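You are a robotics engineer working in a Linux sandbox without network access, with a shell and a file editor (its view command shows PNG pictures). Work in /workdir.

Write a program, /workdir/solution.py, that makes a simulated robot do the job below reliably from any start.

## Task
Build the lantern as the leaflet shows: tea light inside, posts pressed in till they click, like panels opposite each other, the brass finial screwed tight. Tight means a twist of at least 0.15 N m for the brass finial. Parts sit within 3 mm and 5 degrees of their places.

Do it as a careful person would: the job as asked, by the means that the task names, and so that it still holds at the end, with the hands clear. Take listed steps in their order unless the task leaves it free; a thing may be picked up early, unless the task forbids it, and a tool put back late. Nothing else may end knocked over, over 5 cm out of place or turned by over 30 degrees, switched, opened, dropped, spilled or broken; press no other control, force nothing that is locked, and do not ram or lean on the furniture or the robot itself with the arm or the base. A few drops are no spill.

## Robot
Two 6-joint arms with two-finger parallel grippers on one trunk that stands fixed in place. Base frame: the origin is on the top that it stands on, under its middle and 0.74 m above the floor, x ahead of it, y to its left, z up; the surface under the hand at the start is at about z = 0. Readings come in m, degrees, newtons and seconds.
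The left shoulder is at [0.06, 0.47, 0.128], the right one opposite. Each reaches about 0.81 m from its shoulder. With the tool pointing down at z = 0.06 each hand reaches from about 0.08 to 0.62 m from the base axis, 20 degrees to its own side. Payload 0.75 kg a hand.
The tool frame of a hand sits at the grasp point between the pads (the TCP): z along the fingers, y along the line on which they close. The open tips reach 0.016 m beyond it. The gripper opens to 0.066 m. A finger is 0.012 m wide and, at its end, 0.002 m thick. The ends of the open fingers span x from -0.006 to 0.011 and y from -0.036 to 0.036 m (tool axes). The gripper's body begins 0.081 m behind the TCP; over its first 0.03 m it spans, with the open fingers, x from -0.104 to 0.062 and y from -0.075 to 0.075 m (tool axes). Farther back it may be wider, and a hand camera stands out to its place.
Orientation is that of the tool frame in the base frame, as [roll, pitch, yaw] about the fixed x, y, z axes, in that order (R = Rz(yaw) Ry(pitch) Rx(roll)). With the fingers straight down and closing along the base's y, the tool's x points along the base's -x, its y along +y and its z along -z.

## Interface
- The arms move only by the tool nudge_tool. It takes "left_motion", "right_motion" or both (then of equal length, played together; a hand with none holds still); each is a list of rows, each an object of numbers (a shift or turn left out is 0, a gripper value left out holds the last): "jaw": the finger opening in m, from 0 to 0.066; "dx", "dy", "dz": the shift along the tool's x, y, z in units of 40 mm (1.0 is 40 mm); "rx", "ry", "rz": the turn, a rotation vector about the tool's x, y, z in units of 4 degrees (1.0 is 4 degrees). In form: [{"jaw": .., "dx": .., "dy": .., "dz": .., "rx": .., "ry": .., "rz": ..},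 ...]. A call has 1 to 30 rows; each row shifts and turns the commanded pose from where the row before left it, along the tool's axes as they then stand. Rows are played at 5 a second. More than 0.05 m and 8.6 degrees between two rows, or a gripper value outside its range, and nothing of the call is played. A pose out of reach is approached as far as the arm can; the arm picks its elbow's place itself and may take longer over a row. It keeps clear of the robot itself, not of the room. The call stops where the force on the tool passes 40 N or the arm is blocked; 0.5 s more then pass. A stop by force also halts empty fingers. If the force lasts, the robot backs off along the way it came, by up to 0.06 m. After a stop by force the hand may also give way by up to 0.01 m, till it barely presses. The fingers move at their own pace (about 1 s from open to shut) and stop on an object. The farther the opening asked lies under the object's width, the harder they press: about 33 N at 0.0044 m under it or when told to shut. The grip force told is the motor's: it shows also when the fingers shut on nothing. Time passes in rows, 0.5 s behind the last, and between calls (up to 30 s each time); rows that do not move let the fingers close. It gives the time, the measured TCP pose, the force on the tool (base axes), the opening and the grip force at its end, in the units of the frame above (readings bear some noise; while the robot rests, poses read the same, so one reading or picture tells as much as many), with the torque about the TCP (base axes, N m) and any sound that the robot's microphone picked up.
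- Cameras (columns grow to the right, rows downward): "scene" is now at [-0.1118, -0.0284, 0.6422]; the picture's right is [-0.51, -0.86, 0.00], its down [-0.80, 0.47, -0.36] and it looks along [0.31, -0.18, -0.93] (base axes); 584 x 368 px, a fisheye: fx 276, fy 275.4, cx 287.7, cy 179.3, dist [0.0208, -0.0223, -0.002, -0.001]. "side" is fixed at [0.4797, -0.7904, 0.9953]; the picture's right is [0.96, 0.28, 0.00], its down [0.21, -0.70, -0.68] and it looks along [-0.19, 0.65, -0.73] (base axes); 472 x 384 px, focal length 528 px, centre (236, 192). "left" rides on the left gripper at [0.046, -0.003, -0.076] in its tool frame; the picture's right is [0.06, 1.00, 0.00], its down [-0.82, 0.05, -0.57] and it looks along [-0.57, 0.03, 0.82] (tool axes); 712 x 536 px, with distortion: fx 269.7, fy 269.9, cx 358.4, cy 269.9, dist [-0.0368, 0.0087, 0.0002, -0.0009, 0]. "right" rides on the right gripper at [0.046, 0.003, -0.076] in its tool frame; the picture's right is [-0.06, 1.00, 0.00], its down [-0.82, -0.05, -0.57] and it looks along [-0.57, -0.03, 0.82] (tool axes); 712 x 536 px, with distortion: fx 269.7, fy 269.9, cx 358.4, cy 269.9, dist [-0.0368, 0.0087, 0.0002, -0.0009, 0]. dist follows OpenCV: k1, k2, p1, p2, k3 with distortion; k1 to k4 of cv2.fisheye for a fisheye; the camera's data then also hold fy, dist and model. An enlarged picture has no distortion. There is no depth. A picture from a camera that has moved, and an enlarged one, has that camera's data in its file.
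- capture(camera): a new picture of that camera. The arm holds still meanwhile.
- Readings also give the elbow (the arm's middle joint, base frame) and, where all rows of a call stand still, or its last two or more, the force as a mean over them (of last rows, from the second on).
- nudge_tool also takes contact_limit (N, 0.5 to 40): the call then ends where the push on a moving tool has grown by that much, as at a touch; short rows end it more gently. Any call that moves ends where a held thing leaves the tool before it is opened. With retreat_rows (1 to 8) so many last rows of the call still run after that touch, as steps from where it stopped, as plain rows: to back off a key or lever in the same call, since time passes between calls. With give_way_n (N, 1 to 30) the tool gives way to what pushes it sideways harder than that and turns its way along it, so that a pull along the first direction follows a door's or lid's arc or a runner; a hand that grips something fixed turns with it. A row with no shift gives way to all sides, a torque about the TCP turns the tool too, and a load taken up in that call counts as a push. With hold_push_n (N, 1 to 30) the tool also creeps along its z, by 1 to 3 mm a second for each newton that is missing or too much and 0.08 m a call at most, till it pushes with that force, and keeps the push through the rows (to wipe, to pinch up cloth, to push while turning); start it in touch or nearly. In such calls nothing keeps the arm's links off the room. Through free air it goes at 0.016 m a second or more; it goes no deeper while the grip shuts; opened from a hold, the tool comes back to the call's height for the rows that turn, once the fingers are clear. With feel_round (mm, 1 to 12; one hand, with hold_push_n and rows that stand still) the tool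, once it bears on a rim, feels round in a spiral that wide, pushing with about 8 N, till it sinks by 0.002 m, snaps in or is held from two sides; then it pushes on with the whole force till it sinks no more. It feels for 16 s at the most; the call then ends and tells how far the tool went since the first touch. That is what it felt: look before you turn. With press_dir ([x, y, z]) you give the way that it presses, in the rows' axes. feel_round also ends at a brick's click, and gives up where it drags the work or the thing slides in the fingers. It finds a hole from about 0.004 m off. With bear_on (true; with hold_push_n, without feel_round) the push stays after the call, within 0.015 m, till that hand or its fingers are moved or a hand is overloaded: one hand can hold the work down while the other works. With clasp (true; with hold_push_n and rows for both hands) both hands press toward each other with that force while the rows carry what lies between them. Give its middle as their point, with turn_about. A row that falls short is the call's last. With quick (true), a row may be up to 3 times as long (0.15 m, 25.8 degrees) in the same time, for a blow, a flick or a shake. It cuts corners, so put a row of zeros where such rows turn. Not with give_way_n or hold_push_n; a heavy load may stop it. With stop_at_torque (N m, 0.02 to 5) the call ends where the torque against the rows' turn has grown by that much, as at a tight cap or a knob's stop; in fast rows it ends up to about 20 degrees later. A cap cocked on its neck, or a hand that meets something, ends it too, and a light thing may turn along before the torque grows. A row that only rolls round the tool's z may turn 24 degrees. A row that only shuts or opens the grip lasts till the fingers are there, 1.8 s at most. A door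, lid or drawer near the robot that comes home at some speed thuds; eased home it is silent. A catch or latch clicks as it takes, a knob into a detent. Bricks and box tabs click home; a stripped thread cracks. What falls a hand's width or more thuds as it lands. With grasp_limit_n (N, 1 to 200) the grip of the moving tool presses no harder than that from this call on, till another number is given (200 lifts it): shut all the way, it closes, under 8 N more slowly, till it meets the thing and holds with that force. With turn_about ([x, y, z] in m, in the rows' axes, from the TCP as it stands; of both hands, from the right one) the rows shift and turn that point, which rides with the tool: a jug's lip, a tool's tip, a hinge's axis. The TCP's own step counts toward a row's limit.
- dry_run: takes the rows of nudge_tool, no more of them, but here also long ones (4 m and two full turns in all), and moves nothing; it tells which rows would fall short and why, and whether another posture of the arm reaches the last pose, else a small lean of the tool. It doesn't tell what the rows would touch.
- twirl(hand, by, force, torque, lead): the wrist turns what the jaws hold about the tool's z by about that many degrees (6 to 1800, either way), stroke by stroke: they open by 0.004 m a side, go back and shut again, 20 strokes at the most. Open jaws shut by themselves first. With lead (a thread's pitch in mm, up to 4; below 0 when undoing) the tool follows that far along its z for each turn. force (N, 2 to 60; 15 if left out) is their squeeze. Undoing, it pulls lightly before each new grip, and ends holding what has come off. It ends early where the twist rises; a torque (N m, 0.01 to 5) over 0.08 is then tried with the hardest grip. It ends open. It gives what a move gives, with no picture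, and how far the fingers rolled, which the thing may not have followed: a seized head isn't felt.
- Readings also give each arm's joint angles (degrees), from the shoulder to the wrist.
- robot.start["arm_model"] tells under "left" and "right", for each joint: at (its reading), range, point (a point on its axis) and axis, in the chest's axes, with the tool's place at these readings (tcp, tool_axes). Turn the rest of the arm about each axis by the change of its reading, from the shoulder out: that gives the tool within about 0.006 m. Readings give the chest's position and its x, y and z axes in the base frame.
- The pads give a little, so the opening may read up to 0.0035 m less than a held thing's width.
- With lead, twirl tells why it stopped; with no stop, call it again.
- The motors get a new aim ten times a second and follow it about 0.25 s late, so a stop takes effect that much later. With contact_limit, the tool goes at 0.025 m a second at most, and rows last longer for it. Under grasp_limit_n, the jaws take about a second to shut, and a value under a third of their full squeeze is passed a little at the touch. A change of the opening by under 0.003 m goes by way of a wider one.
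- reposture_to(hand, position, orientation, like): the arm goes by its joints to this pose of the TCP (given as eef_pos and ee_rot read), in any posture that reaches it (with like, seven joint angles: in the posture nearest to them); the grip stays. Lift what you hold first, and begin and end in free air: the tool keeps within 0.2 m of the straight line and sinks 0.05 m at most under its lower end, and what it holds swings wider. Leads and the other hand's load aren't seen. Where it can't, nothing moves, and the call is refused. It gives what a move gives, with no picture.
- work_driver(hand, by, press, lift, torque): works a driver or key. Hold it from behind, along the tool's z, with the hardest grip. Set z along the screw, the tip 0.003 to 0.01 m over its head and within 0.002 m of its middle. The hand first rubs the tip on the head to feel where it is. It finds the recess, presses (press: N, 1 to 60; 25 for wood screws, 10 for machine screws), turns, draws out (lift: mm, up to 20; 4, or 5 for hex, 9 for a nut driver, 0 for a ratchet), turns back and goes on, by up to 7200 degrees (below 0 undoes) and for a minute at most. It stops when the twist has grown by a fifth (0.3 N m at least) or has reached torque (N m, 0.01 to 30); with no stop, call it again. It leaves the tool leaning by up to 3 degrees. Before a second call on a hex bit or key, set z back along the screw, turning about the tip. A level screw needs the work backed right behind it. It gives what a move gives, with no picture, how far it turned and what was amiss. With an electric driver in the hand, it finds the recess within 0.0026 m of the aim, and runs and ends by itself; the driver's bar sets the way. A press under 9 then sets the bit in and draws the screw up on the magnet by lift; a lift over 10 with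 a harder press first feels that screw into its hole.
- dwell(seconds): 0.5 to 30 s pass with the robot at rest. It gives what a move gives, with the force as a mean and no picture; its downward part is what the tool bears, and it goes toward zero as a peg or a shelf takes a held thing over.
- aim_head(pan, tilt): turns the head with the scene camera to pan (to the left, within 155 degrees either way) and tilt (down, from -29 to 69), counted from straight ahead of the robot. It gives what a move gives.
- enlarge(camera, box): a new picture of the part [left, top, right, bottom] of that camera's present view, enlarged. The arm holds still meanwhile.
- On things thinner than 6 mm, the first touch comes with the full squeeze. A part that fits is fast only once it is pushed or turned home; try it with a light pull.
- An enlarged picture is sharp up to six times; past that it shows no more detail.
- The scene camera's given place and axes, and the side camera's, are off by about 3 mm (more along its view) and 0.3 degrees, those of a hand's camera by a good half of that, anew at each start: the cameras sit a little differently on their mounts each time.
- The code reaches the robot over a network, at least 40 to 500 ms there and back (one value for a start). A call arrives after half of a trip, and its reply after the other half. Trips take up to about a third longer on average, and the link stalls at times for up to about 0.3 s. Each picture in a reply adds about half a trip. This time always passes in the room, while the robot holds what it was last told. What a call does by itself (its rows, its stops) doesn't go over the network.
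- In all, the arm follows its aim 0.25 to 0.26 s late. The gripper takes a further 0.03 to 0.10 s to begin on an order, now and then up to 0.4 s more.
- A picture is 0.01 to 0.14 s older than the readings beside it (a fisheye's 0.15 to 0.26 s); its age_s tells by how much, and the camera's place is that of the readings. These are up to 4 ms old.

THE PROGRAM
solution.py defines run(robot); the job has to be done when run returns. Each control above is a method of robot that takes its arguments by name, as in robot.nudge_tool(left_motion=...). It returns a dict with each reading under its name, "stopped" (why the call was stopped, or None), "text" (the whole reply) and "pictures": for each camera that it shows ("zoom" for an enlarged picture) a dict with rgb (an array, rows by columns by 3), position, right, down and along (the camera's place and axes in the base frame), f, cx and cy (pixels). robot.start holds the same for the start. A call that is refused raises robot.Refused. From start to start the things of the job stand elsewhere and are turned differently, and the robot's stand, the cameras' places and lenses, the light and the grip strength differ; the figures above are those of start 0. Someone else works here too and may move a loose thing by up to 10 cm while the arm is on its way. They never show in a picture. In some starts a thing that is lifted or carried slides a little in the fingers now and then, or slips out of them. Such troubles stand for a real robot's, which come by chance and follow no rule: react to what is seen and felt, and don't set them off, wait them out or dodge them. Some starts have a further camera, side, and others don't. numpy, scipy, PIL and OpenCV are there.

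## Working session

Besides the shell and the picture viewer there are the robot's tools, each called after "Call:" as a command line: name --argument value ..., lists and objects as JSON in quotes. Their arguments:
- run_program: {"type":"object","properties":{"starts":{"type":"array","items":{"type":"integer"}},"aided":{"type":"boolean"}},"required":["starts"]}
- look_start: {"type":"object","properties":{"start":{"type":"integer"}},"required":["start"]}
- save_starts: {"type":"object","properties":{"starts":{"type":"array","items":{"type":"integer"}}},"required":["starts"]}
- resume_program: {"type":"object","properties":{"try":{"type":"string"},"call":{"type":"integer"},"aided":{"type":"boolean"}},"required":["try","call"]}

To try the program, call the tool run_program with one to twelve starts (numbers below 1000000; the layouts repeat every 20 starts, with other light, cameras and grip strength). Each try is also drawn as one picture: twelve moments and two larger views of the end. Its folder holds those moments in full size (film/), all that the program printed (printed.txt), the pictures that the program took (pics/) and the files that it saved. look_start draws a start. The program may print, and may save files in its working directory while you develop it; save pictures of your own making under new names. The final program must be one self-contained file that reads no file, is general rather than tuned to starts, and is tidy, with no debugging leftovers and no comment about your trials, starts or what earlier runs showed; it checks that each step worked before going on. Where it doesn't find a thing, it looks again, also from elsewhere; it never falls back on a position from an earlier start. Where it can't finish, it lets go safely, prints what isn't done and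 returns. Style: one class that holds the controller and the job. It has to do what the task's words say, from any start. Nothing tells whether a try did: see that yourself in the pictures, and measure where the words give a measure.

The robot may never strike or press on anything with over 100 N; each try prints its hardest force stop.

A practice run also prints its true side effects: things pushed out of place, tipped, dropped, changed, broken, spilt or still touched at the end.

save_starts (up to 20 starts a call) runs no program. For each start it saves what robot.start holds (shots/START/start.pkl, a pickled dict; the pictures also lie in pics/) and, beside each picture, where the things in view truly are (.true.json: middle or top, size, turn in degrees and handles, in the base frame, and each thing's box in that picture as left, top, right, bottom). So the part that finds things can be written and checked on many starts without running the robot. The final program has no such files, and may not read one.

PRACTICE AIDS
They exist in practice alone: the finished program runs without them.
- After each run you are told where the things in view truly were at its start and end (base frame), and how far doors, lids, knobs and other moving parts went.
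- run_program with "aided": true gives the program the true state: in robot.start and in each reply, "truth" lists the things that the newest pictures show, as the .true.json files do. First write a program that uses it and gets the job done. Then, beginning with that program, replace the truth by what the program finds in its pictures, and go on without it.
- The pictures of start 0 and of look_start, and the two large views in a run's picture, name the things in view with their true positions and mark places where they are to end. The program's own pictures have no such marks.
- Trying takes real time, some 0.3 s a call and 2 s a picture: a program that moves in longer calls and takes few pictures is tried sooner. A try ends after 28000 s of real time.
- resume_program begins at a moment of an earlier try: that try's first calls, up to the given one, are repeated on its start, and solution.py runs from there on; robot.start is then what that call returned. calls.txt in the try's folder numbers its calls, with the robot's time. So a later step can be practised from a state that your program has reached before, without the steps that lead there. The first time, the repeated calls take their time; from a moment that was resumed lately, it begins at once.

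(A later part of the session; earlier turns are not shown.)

```bash
cd /workdir; ls; wc src/*.py; cat src/a_geom.py src/c_arm.py
```

```text
__pycache__
dev
out
pics
runs
shots
solution.py
src
start0
  294  1952 14546 src/a_geom.py
  316  2155 16932 src/b_vision.py
  358  2112 18078 src/c_arm.py
  193  1261 11569 src/d_look.py
  127   993  7944 src/e_plan.py
  521  3124 28410 src/f_job.py
 1809 11597 97479 total
"""Builds the art deco lantern of the leaflet with two arms.

All places are kept in the board's frame: its origin lies on the table under the middle of the
lantern, its axes run along the grid that is printed on the mat.  That grid tells where each camera
truly is, and so also how the arms' readings err.  Parts are found by fitting the edges of their
known shapes to the pictures.  Lengths are in metres and angles in degrees, unless said otherwise.
"""
from collections import Counter
from types import SimpleNamespace

import cv2
import numpy as np
from scipy.spatial.transform import Rotation

MM = 0.001
DEG = np.pi / 180
UP = np.array([0.0, 0.0, 1.0])
HANDS = ("left", "right")
CORNERS = ((1, -1), (-1, -1), (1, 1), (-1, 1))


# ---------------------------------------------------------------------------- poses

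def pose(at=(0, 0, 0), turn=(0, 0, 0)):
    """The pose with this origin, turned by this rotation vector."""
    result = np.eye(4)
    result[:3, :3] = cv2.Rodrigues(np.array(turn, float) * DEG)[0]
    result[:3, 3] = at
    return result


def inverse(frame):
    result = np.eye(4)
    result[:3, :3] = frame[:3, :3].T
    result[:3, 3] = -frame[:3, 3] @ frame[:3, :3]
    return result


def carry(frame, points):
    """Points given in a frame, in the axes in which the frame is given."""
    return np.asarray(points) @ frame[:3, :3].T + frame[:3, 3]


def gap(start, end):
    """Shift and turn (radians) from one pose to another, along the outer axes."""
    turn = Rotation.from_matrix(end[:3, :3] @ start[:3, :3].T).as_rotvec()
    return np.r_[end[:3, 3] - start[:3, 3], turn]


def moved(frame, step):
    """The pose after a step as gap() gives it."""
    result = pose(turn=np.asarray(step[3:]) / DEG) @ frame
    result[:3, 3] = frame[:3, 3] + step[:3]
    return result


def raised(frame, height):
    return pose(UP * height) @ frame


def turned(frame, turns):
    """The frame turned about its own z in so many even steps."""
    return [frame @ pose(turn=(0, 0, yaw)) for yaw in np.arange(turns) * 360 / turns]


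def yaw_of(frame):
    return np.arctan2(frame[1, 0] - frame[0, 1], frame[0, 0] + frame[1, 1]) / DEG


def lean_of(frame):
    return np.arccos(np.clip(frame[2, 2], -1, 1)) / DEG


def unit(vectors):
    return vectors / (np.linalg.norm(vectors, axis=-1, keepdims=True) + 1e-12)


# ---------------------------------------------------------------------------- shapes, drawn in mm

def ring(z, width, sides=4, at=(0, 0), depth=None):
    angles = (np.arange(sides) + 0.5) * 2 * np.pi / sides
    radius = 0.5 / np.cos(np.pi / sides)
    return np.c_[at[0] + width * radius * np.cos(angles),
                 at[1] + (depth or width) * radius * np.sin(angles), np.full(sides, z)] * MM


def loft(low, high):
    """The convex solid between two rings.  Its edges hold both ends and both faces' normals."""
    def ahead(points):
        return np.roll(points, -1, 0)
    sides = unit(np.cross(ahead(low) - low, high - low))
    top = np.tile(unit(np.cross(high[1] - high[0], high[2] - high[1])), (len(low), 1))
    normals = np.r_[sides, top[:1], -top[:1]]
    corners = np.r_[low, high]
    edges = np.r_[np.stack([low, ahead(low), sides, -top], 1), np.stack([high, ahead(high), sides, top], 1),
                  np.stack([low, high, sides, np.roll(sides, 1, 0)], 1)]
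    return SimpleNamespace(corners=corners, edges=edges,
                           planes=np.c_[normals, -(corners @ normals.T).max(0)])


def prism(low, high, width, sides=4, at=(0, 0), top=None):
    return loft(ring(low, width, sides, at), ring(high, top or width, sides, at))


def lathe(sides, *profile):
    """Solids stacked along a profile of heights and widths; where two meet flush, they share one edge."""
    solids = [prism(low, high, width, sides, top=top) for (low, width), (high, top) in zip(profile, profile[1:]) if high > low]
    for below, above in list(zip(solids, solids[1:]))[::-1]:
        if np.allclose(below.corners[sides:], above.corners[:sides]):
            below.edges[sides:2 * sides, 3] = above.edges[:sides, 2]
            above.edges = above.edges[sides:]
    return solids


def block(xs, ys, zs):
    return loft(*[ring(z, xs[1] - xs[0], 4, (np.mean(xs), np.mean(ys)), ys[1] - ys[0]) for z in zs])


def marks(points, normal=UP, closed=True):
    """Lines that show on a face, such as the rim of a hole."""
    normals = np.tile(normal, (len(points), 1))
    return np.stack([points, np.roll(points, -1, 0), normals, normals], 1)[:None if closed else -1]


def along_edges(edges, spacing):
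    """Evenly spread points on edges, and the edge of each."""
    counts = np.maximum(np.linalg.norm(edges[:, 1] - edges[:, 0], axis=1) / spacing, 1).astype(int)
    shares = np.concatenate([(np.arange(count) + 0.5) / count for count in counts])
    edges = np.repeat(edges, counts, 0)
    return edges[:, 0] + shares[:, None] * (edges[:, 1] - edges[:, 0]), edges


def shape(solids, lines=(), spacing=2, colour=None, lies=(), **facts):
    """A thing made of convex solids: points on its edges and in its body for the cameras, and a skin for clearances."""
    outline = np.concatenate([solid.edges for solid in solids])
    points, edges = along_edges(np.concatenate([outline, *lines]), spacing * MM)
    corners = np.concatenate([solid.corners for solid in solids])
    skin = np.r_[corners, along_edges(outline, 0.011)[0]]
    skin = skin[np.unique(np.round(skin / 0.004), axis=0, return_index=True)[1]]
    main = solids[0].corners
    body = np.random.default_rng(0).dirichlet(np.full(len(main), 2 / len(main)), 30) @ main
    return SimpleNamespace(solids=solids, points=points, tangents=unit(edges[:, 1] - edges[:, 0]), faces=edges[:, 2:],
                           corners=corners, skin=skin, body=np.r_[body, 2 * main.mean(0) - body], middle=main.mean(0),
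                           colour=colour, lies=lies, **facts)


def joined(form, other, seat):
    """A shape with another one fixed to it."""
    added = dict(points=carry(seat, other.points), corners=carry(seat, other.corners), skin=carry(seat, other.skin),
                 tangents=other.tangents @ seat[:3, :3].T, faces=other.faces @ seat[:3, :3].T)
    return SimpleNamespace(**{**vars(form), "solids": form.solids + placed(other.solids, seat),
                              **{key: np.concatenate([getattr(form, key), more]) for key, more in added.items()}})


def placed(solids, frame):
    back = inverse(frame)
    return [SimpleNamespace(corners=carry(frame, solid.corners), planes=solid.planes @ back) for solid in solids]


def distances(points, solids):
    """How far each point lies outside each solid (below zero inside it)."""
    planes = np.concatenate([solid.planes for solid in solids])
    starts = np.cumsum([0] + [len(solid.planes) for solid in solids[:-1]])
    return np.maximum.reduceat(points @ planes[:, :3].T + planes[:, 3], starts, 1)


def in_sight(points, eye, solids):
    """Which points no solid hides from the eye."""
    result, ways = np.ones(len(points), bool), unit(points - eye)
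    for solid in solids:
        middle = solid.corners.mean(0)
        size, far = np.linalg.norm(solid.corners - middle, axis=1).max(), np.linalg.norm(middle - eye)
        chosen = np.flatnonzero(result & (far <= size or ways @ (middle - eye) > np.sqrt(far ** 2 - size ** 2)))
        if len(chosen):
            here = solid.planes[:, :3] @ points[chosen].T + solid.planes[:, 3:] + 0.15 * MM
            slope = solid.planes[:, :3] @ eye[:, None] + solid.planes[:, 3:] - here
            cross = -here / np.where(abs(slope) < 1e-9, 1e-9, slope)
            result[chosen] = (cross * (slope < 0)).max(0).clip(0) >= np.where(slope < 0, 1, cross).min(0).clip(None, 1)
    return result


def groove_lines():
    lines = []
    for yaw in (0, 90, 180, 270):
        side = pose(turn=(0, 0, yaw))
        lines += [marks(carry(side, np.array([[8, y, 10], [8, y, 116]]) * MM), side[:3, 0], False) for y in (-2, 2)]
    return lines


def finger(opening, side):
    """The two solids of one finger in the tool's frame."""
    inner = opening / MM / 2
    rings = [ring(z, width, 4, (x, side * (inner + near + thick / 2)), thick) for z, width, x, near, thick in
             ((-80, 60, 0, 6, 24), (-35, 41, 0, 3, 22), (16, 12, 2, 0, 3))]
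    return [loft(rings[0], rings[1]), loft(rings[1], rings[2])]


# ---------------------------------------------------------------------------- the kit and the robot

MAT = 9 * MM
PITCH = np.array([0.00998, 0.01])
GRID_START = np.array([0.0001, 0.005])
SOCKET = 48
SOCKETS = [(x * SOCKET, y * SOCKET) for x, y in CORNERS]

LOW_TILTS = (15, 30, 0, 42, -15, -30, 7, 22, 36, -7, -22)

# width: between the fingers; turns: how many ways round it looks the same; grips: the fingers' tilt and the height of
# their tips on it (mm), best first; lift: how far it is raised from where it stands; rims: how high above its seat it
# may catch on something on the way down; force: what presses it home (N)
PANEL = shape([block((-43.5, 43.5), (-1.5, 1.5), (0, 104))], spacing=3, width=0.003, turns=2,
              grips=[(10, 58), (20, 70), (0, 48), (30, 78), (-10, 58), (40, 84), (-20, 70), (50, 86), (-30, 78), (-42, 84)],
              lift=0.032, rims=[0.114, 0.106], force=5)
SHAPES = {
    "base": shape([prism(0, 11.7, 135.6), prism(11.7, 22.2, 124)],
                  [marks(ring(22.2, 40.2, 24))] + [marks(ring(22.2, 16.8, 4, at)) for at in SOCKETS], 3, "black", turns=4),
    "tea light": shape([prism(0, 23.8, 37.7, 24), prism(23.8, 40, 9, 8, top=3)], [marks(ring(23.8, 30, 24))], 2, "white",
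                       width=0.038, turns=24, lies=(90, 140), grips=[(tilt, 15) for tilt in LOW_TILTS], lift=0.02, rims=[0.010], force=4),
    "post": shape([prism(0, 116, 16), prism(116, 121, 6.2, 12), prism(121, 124, 6.2, 12, top=2.5)], groove_lines(), 3, "black",
                  width=0.016, turns=4, lies=(90,), grips=[(tilt, height) for height in (48, 66) for tilt in (30, 20, 40, 8, -15, -30)],
                  lift=0.032, rims=[0.010], force=15),
    "tree panel": PANEL,
    "sunburst panel": PANEL,
    "roof": shape([prism(0, 8.1, 124), prism(8.1, 22, 55.6), prism(22, 45, 7.7), prism(45, 57, 5.8, 12)],
                  [marks(ring(8.1, 7.5, 12, at)) for at in SOCKETS], 3, "black",
                  width=0.056, turns=4, grips=[(tilt, 11) for tilt in LOW_TILTS], lift=0.02, rims=[0.008], force=6),
    "copper step": shape([prism(0, 12, 41.7)], [marks(ring(12, 9))], 2, "copper", width=0.042, turns=4,
                         grips=[(tilt, 3) for tilt in LOW_TILTS], lift=0.02, rims=[0.035, 0.023], force=4),
    "black step": shape([prism(0, 12, 27.8)], [marks(ring(12, 9))], 1.5, "black", width=0.028, turns=4,
                        grips=[(tilt, 3) for tilt in LOW_TILTS], lift=0.02, rims=[0.023, 0.011], force=4),
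    "finial": shape(lathe(12, (0, 23), (14, 23), (16, 14.8), (20.5, 14.8), (22, 8.5), (27, 8.5), (36, 1.2)), (), 1.5, "brass",
                    width=0.023, turns=24, lies=(116, 90),
                    grips=[(tilt, 3) for tilt in sorted(LOW_TILTS, key=abs)], lift=0.02, rims=[0.011], force=4),
}

# The leaflet's steps, each with the seat of its part in the frame of the base
STEPS = [(kind, pose(np.array(at) * MM, (0, 0, yaw))) for kind, at, yaw in (
    ("tea light", (0, 0, 12), 0), *[("post", (x, y, 12), 0) for x, y in SOCKETS],
    ("tree panel", (0, SOCKET, 22), 0), ("tree panel", (0, -SOCKET, 22), 0),
    ("sunburst panel", (SOCKET, 0, 22), 90), ("sunburst panel", (-SOCKET, 0, 22), 90),
    ("roof", (0, 0, 128), 0), ("copper step", (0, 0, 150), 0), ("black step", (0, 0, 162), 0), ("finial", (0, 0, 174), 0))]

BOARD = block((-100, 200), (-295, 295), (0, 9))
BOARD_SIDES = block((-100, 200), (-295, 295), (-900, 900))
HOLDER = block((-72, 27), (149, 246), (9, 29))
RACK = block((-72, 114), (-259, -151), (9, 29))
TABLE = block((-900, 900), (-900, 900), (-50, 0))
LEAFLET = loft(ring(0, 215, 4, (318, 8), 450), ring(270, 110, 4, (370, 8), 450))
TRAYS = [block((3, 265), sorted((side * 317, side * 520)), (0, 55)) for side in (1, -1)]
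SHIRTS = [loft(ring(55, 220, 4, (135, y), 170), ring(125, 110, 4, (135, y), 80)) for y in (420, -420)]
WALLS = [block((-900, 900), (655, 700), (0, 900)), block((450, 500), (-900, 900), (0, 900))]
SURROUNDINGS = [LEAFLET] + TRAYS + SHIRTS + WALLS

PAD = np.array([0.001, 0.0, 0.009])
LENS = block((40, 61), (-9, 9), (-90, -70))
PALM = [block((-32, 31), (-76, 76), (-104, -80)), block((-33, 28), (-26, 26), (-215, -104)),
        block((-104, -33), (-28, 28), (-136, -92))]
FINGER_SKIN = np.minimum(shape(finger(0, 1)).skin, [1, 1, 0.014])
PALM_SKIN = shape(PALM + [LENS]).skin
MAST = [prism(0, 30, 124, 8), prism(30, 135, 64, 8), loft(ring(135, 64, 8), ring(420, 64, 8, (-105, 0)))]
PEDESTAL = [prism(0, 170, 204, 8), block((-230, 0), (-75, 75), (0, 90))]

LYING = 45

POST_HOLES = [pose((x * MM, y * MM, MAT)) for x in (5, -50) for y in (225, 170)]
PANEL_SLOTS = [pose((x * MM, -0.205, MAT), (0, 0, 90)) for x in (-57, -5, 47, 99)]
LOOSE = ("roof", "tea light", "copper step", "black step", "finial")
VANTAGES = ((-90, 0, 0, 0.15, 0.22), (-20, -15, 0.08, 0.17, 0.21), (-110, 25, 0.03, 0.12, 0.19),
            (-60, -15, 0.1, 0.08, 0.19), (-45, 0, 0.06, 0.1, 0.2), (-75, -15, 0.12, 0.12, 0.18))
LOOKOUTS = np.array([(0.16, -0.22, 0), (0.02, -0.28, 0), (0, 0.28, 0), (0.14, 0.2, 0), (0.14, 0, 0), (0, 0.11, 0), (0, -0.11, 0),
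                     (-0.14, 0.22, 0), (-0.14, -0.22, 0), (-0.12, 0, 0)])


def level_grid(half_x, half_y, cell, height):
    return np.stack(np.meshgrid(np.arange(-half_x, half_x, cell), np.arange(-half_y, half_y, cell), [height],
                                indexing="ij"), -1)[:, :, 0]


def floor_at(points, floors=(BOARD,)):
    """The height of the table, or of the highest of some level solids on it, under points."""
    flat, heights = np.reshape(points, (-1, 3)) * [1, 1, 0], [0]
    for solid in floors:
        top = solid.corners[:, 2].max()
        heights = np.maximum(heights, top * (distances(flat + UP * (top - 0.003), [solid])[:, 0] < 0))
    return heights.reshape(np.shape(points)[:-1])


def resting(form, spot, yaw, lean, spin=0, floors=(BOARD,)):
    """The pose of a shape that leans toward a bearing, with its body over a spot and its lowest point on the floor."""
    frame = pose(turn=(0, 0, yaw)) @ pose(turn=(0, lean, 0)) @ pose(turn=(0, 0, spin))
    frame[:2, 3] = (spot - carry(frame, form.middle))[:2]
    points = carry(frame, form.points)
    frame[2, 3] = (floor_at(points, floors) - points[:, 2]).max()
    return frame


# ---------------------------------------------------------------------------- the controller

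JOINT_AXES = np.eye(3)[[2, 1, 1, 2, 1, 2]]
JOINT_RANGE = np.array([[-170, -88, 9, -110, 10, -168], [170, 78, 160, 110, 122, 168]]) * DEG
< truncated lines 318-399 >
...ints[0] + self.readings["chest position"], lengths=(upper, fore, tool),
                               mount=inverse(read) @ lens_pose(self.plain[hand]), aim=read, planned=None,
                               sag=np.zeros(6), way=np.zeros(6),
                               error_sizes=errors.ravel(), errors=np.zeros((8, 6)), sightings=[], held=None)

    def read_pose(self, hand):
        turn = Rotation.from_euler("xyz", self.readings[hand + "_ee_rot"], degrees=True).as_rotvec(degrees=True)
        return pose(self.readings[hand + "_eef_pos"], turn)

    def links(self, hand, joints):
        """The frames of the arm's foot, its six joints and the tool, as the motors reckon them."""
        upper, fore, tool = self.arms[hand].lengths
        frames = [pose(self.arms[hand].shoulder)]
        for angle, axis, length in zip(joints, JOINT_AXES, (0, 0, upper, fore, 0, 0)):
            frames.append(frames[-1] @ pose(UP * length, axis * angle / DEG))
        return frames + [frames[-1] @ pose(UP * tool)]

    def joints(self, hand, read):
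        upper, fore, tool = self.arms[hand].lengths
        x, y, z = read[:3, 3] - tool * read[:3, 2] - self.arms[hand].shoulder
        waist = np.arctan2(y, x)
        elbow = np.arccos(np.clip((x * x + y * y + z * z - upper ** 2 - fore ** 2) / (2 * upper * fore), -1, 1))
        shoulder = np.arctan2(np.hypot(x, y), z) - np.arctan2(fore * np.sin(elbow), upper + fore * np.cos(elbow))
        wrist = (pose(turn=(0, -(shoulder + elbow) / DEG, 0)) @ pose(turn=(0, 0, -waist / DEG)) @ read)[:3, :3]
        return np.array([waist, shoulder, elbow, np.arctan2(wrist[1, 2], wrist[0, 2]),
                         np.arccos(np.clip(wrist[2, 2], -1, 1)), np.arctan2(wrist[2, 1], -wrist[2, 0])])

    def warp(self, hand, frames):
        """What turns a read pose into the true one in the board's frame, at this posture."""
        result = self.stand
        for frame, error in zip(frames, self.arms[hand].errors):
            result = result @ frame @ moved(np.eye(4), error) @ inverse(frame)
        return result

    def tool_at(self, hand, joints):
        frames = self.links(hand, joints)
        return self.warp(hand, frames[:7]) @ frames[7]

    def posture(self, hand):
        return self.joints(hand, self.read_pose(hand))

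    def tool(self, hand):
        return self.tool_at(hand, self.posture(hand))

    def posture_for(self, hand, tool, rounds=3):
        """The joint readings at which the tool truly has this pose."""
        joints = self.joints(hand, inverse(self.stand) @ tool)
        for _ in range(rounds):
            joints = self.joints(hand, inverse(self.warp(hand, self.links(hand, joints)[:7])) @ tool)
        return joints

    def lens_frames(self, hand, read_lens):
        return self.links(hand, self.joints(hand, read_lens @ inverse(self.arms[hand].mount)))[:7] + [read_lens]

    def calibrate(self, hand, read_lens, true_lens, covariance):
        """Adds a sighting of the grid and finds the small errors of the links that explain all sightings best."""
        arm = self.arms[hand]
        noise = np.linalg.inv(np.linalg.cholesky(covariance + np.diag([0.35 * MM] * 3 + [0.07 * DEG] * 3) ** 2))
        frames = self.lens_frames(hand, read_lens)
        slopes = np.hstack([doubt([1 / MM] * 3, [1 / DEG] * 3, self.stand @ frame,
                                  self.stand[:3, :3] @ (frame - read_lens)[:3, 3]) for frame in frames])
        arm.sightings.append((frames, true_lens, noise, noise @ slopes * arm.error_sizes))
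        slopes = np.vstack([sighting[3] for sighting in arm.sightings])
        for _ in range(2):
            misses = np.concatenate([noise @ gap(self.warp(hand, frames) @ frames[7], seen)
                                     for frames, seen, noise, _ in arm.sightings])
            step = np.linalg.solve(slopes.T @ slopes + np.eye(48), slopes.T @ misses - arm.errors.ravel() / arm.error_sizes)
            arm.errors = arm.errors + (step * arm.error_sizes).reshape(8, 6)

    # ------------------------------------------------------------------------ moving

    def rows(self, hand, aims):
        rows, arm = [], self.arms[hand]
        for aim in aims:
            step = gap(arm.aim, aim)
            count = int(max(np.linalg.norm(step[:3]) / 0.045, np.linalg.norm(step[3:]) / (8 * DEG))) + 1
            for _ in range(count):
                local = (step.reshape(2, 3) / count) @ arm.aim[:3, :3] / [[0.04], [4 * DEG]]
                rows.append(dict(zip(("dx", "dy", "dz", "rx", "ry", "rz"), local.ravel().tolist())))
                arm.aim = moved(arm.aim, step / count)
        return rows

    def play(self, hand, aims, jaw=None):
        rows = self.rows(hand, aims)
        if jaw is not None:
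            rows[0]["jaw"] = float(jaw)
        for first in range(0, len(rows), 30):
            stopped = self.ask("nudge_tool", **{hand + "_motion": rows[first:first + 30]})["stopped"]
            if stopped:
                self.arms[hand].aim, self.arms[hand].planned = self.read_pose(hand), None
                raise Mishap(f"the {hand} arm was stopped: {stopped}")

    def follow(self, hand, path, jaw=None, gain=0.7, push=0):
        """Moves through postures, aiming beyond each by what friction, weight and a push hold the joints back.

        The gain tells how much of the miss at the end is put down to weight; it is nought where things may touch.
        """
        arm, aims = self.arms[hand], []
        starts = [self.posture(hand) if arm.planned is None else arm.planned, *path]
        for before, joints, extra in zip(starts, path, np.broadcast_to(push, (len(path), 6))):
            arm.way = np.clip(arm.way + (joints - before) / (0.06 * DEG), -1, 1)
            aims.append(self.links(hand, joints + arm.sag + FRICTION * arm.way + extra)[7])
        arm.planned = path[-1]
        self.play(hand, aims, jaw)
        arm.sag = np.clip(arm.sag + gain * np.clip(path[-1] - self.posture(hand), -DEG, DEG), -2.5 * DEG, 2.5 * DEG)

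    def line(self, hand, start, goal, pace):
        """Postures along a straight line of the tool, so far apart, ending gently."""
        step = gap(start, goal)
        count = int(max(np.linalg.norm(step[:3]), 0.2 * np.linalg.norm(step[3:])) / pace) + 1
        shares = [*np.arange(1, count) / count, *([1 - 0.3 / count] if count > 1 else []), 1]
        return [self.posture_for(hand, moved(start, step * share)) for share in shares]

    def glide(self, hand, goal, pace=0.012, **options):
        self.follow(hand, self.line(hand, self.tool(hand), goal, pace), **options)

    def approach(self, hand, goal, back, point=PAD, short=0.0, slack=1.2 * MM, tries=4):
        """Comes to a pose, or a share short of it, from some way back and with every joint sliding.

        That can be repeated closely, so it is done again until a point of the tool arrives where it should.
        """
        end = self.posture_for(hand, goal)
        run = end - self.posture_for(hand, pose(back) @ goal)
        run = np.copysign(np.maximum(abs(run), 0.25 * DEG), run)
        path = [end - run * (short + share * (1 - short)) for share in (1, 1, 0.65, 0.35, 0.15, 0)]
        for _ in range(tries):
            self.follow(hand, path, gain=0.55)
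            miss = carry(self.tool(hand), point) - carry(self.tool_at(hand, path[-1]), point)
            self.note('near', np.round(miss * 1000, 1), gmm(self.tool_at(hand, path[-1]), self.tool(hand))[3:])
            if np.linalg.norm(miss * [1, 1, 0.7]) < slack:
                return True
        return False

    def bear_down(self, hand, forces=(0,), drive=0, point=PAD):
        """Aims where the arm is, but for these forces in turn, straight down at a point of the tool.

        Only the shoulder is helped over its friction (drive: 1 down, -1 up), so that nothing pushes sideways.
        """
        arm, joints = self.arms[hand], self.posture(hand)
        frames = self.links(hand, joints)
        levers = [np.cross(frame[:3, :3] @ axis, carry(frames[7], point) - frame[:3, 3])[2]
                  for frame, axis in zip(frames[1:], JOINT_AXES)]
        arm.planned, arm.way = joints, np.eye(6)[1] * drive
        self.follow(hand, [joints] * len(forces), gain=0, push=-np.outer(forces, levers) / STIFFNESS)

    def roll(self, hand, angle, pace, **options):
        """Turns the last joint alone, by so much a row, and tells whether something stopped it."""
        arm, count = self.arms[hand], int(np.ceil(abs(angle) / pace))
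        stopped = self.ask("nudge_tool", **{hand + "_motion": [{"rz": angle / count / 4}] * count}, **options)["stopped"]
        if stopped:
            arm.aim, arm.planned = self.read_pose(hand), self.posture(hand)
        else:
            arm.aim, arm.planned = arm.aim @ pose(turn=(0, 0, angle)), arm.planned + np.eye(6)[5] * angle * DEG
        return bool(stopped)

    def set_jaw(self, hand, opening, **options):
        return self.ask("nudge_tool", **{hand + "_motion": [{"jaw": float(opening)}]}, **options)

    # ------------------------------------------------------------------------ keeping clear

    def fixtures(self):
        pedestals = [solid for arm in self.arms.values() for solid in placed(PEDESTAL, self.stand @ pose(arm.shoulder * [1, 1, 0]))]
        return placed([TABLE, BOARD, HOLDER, RACK] + SURROUNDINGS, np.eye(4)) + placed(MAST, self.stand) + pedestals

    def part_solids(self, without=()):
        return [solid for name, part in self.parts.items() if name not in without and part.pose is not None
                for solid in placed(part.shape.solids, part.pose)]

    def arm_solids(self, hand, lens=True):
        opening, joints = self.readings[hand + "_width"], self.posture(hand)
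        frames = self.links(hand, joints)
        gripper = finger(opening, 1) + finger(opening, -1) + PALM + [LENS] * lens
        return (placed(gripper, self.tool_at(hand, joints))
                + placed([prism(-35, 335, 84)], self.stand @ frames[2]) + placed([prism(-35, 335, 84)], self.stand @ frames[3]))

    def obstacles(self, hand, without=()):
        other = HANDS[hand == "left"]
        return self.fixtures() + self.part_solids((*without, self.arms[hand].held)) + self.arm_solids(other)

    def hand_skin(self, opening, load=None):
        """Points on the gripper, and on what it holds, with the room that each needs."""
        blade = FINGER_SKIN + [0, opening / 2, 0]
        points = np.r_[blade, blade * [1, -1, 1], PALM_SKIN]
        room = np.interp(points[:, 2], (-0.08, 0.0), (0.005, 0.002))
        if load is not None:
            points, room = np.r_[points, load], np.r_[room, np.zeros(len(load))]
        return points, room

    def clearance(self, hand, joints, tool, skin, solids):
        """How far the elbow, the forearm and the gripper stay from the solids."""
        frames = self.links(hand, joints)
        arm = carry(self.stand, np.r_[carry(frames[2], [ELBOW]), np.linspace(frames[3][:3, 3], frames[5][:3, 3], 9)])
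        points, room = np.r_[arm, carry(tool, skin[0])], np.r_[np.full(10, 0.045), skin[1]]
        near = [solid for solid, far in zip(solids, distances(points[::16], solids).min(0)) if far < 0.11]
        return min((distances(points, near).min(1) - room).min(), 0.05) if near else 0.05

    def load_skin(self, hand):
        part = self.parts.get(self.arms[hand].held)
        return carry(part.hold, part.shape.skin) if part else None

    def route(self, hand, goal, jaw, care):
        """Postures that lead to a pose by the joints, rising on the way as far as they must to keep clear.

        The room that is wanted grows with the distance from both ends, and with the care (0 to 1).
        """
        start, end = self.posture(hand), self.posture_for(hand, goal)
        skin = self.hand_skin(max(jaw, self.readings[hand + "_width"]), self.load_skin(hand))
        solids = self.obstacles(hand)

        def room(joints):
            tool = self.tool_at(hand, joints)
            return self.clearance(hand, joints, tool, skin, solids), tool[:3, 3]

        def between(first, second, pace):
            count = int(np.linalg.norm((second - first) * LEVERS) / pace) + 1
            return list(np.linspace(first, second, count + 1)[1:])

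        def free(first, second):
            path = between(first, second, 0.02)
            for joints in path[1::3] + path[0::3] + path[2::3]:
                clear, at = room(joints)
                if clear < min(0.005 + 0.015 * care, *[0.8 * near - 2 * MM + 0.1 * care * np.linalg.norm(at - there)
                                                       for near, there in ends]):
                    return False
            return True

        def lifts(joints):
            read = self.links(hand, joints)[7]
            inward = unit((self.arms[hand].shoulder - read[:3, 3]) * [1, 1, 0])
            lifted = [self.joints(hand, pose((UP + back * inward) * height) @ read)
                      for height in (0.02, 0.045, 0.075, 0.11, 0.16, 0.22) for back in (0, 0.6)]
            lifted += [joints + np.array([0, -1, 0, 0, 1, 0]) * angle * DEG for angle in (6, 12, 20, 30)]
            lifted += [self.joints(hand, read @ pose((side, 0, -0.15 * abs(side)))) for side in (0.06, -0.06)]
            return [joints] + [each for each in lifted if reachable(each) and free(joints, each)]

        ends = [room(start), room(end)]
        vias = (start, end)
        if not free(*vias):
            ups, downs = lifts(start), lifts(end)
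            pairs = sorted([(up, down) for up in ups for down in downs],
                           key=lambda pair: np.linalg.norm((np.array(pair) - [start, end]) * LEVERS, axis=1).sum())
            vias = next((pair for pair in pairs if free(*pair)), None)
            if vias is None:
                return None
        path = [start] + between(start, vias[0], 0.02) + between(*vias, 0.04) + between(vias[1], end, 0.02)
        while len(path) > 1 and np.allclose(path[-1], end):
            path.pop()
        return path[1:] + [end + 0.3 * (path[-1] - end), end]

    def travel(self, hand, goal, jaw=None, direct=False):
        for care in (1, 0.4, 0.1):
            path = self.route(hand, goal, jaw or 0, care)
            if path:
                return self.follow(hand, path, jaw)
        if direct:
            raise Mishap(f"the {hand} arm finds no clear way")
        self.travel(hand, raised(self.parking(hand), 0.06), direct=True)
        return self.travel(hand, goal, jaw, True)

    def parking(self, hand):
        side = 1 if hand == "left" else -1
        return self.stand @ grasp(-10 * side, 0, self.arms[hand].shoulder + [0.22, -0.02 * side, 0.14])

    def park(self, hand):
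        if np.linalg.norm(gap(self.tool(hand), self.parking(hand))[:3]) > 0.03:
            self.travel(hand, self.parking(hand))

    def make_room(self, hand=None):
        for other in HANDS:
            if other != hand:
                self.park(other)
```

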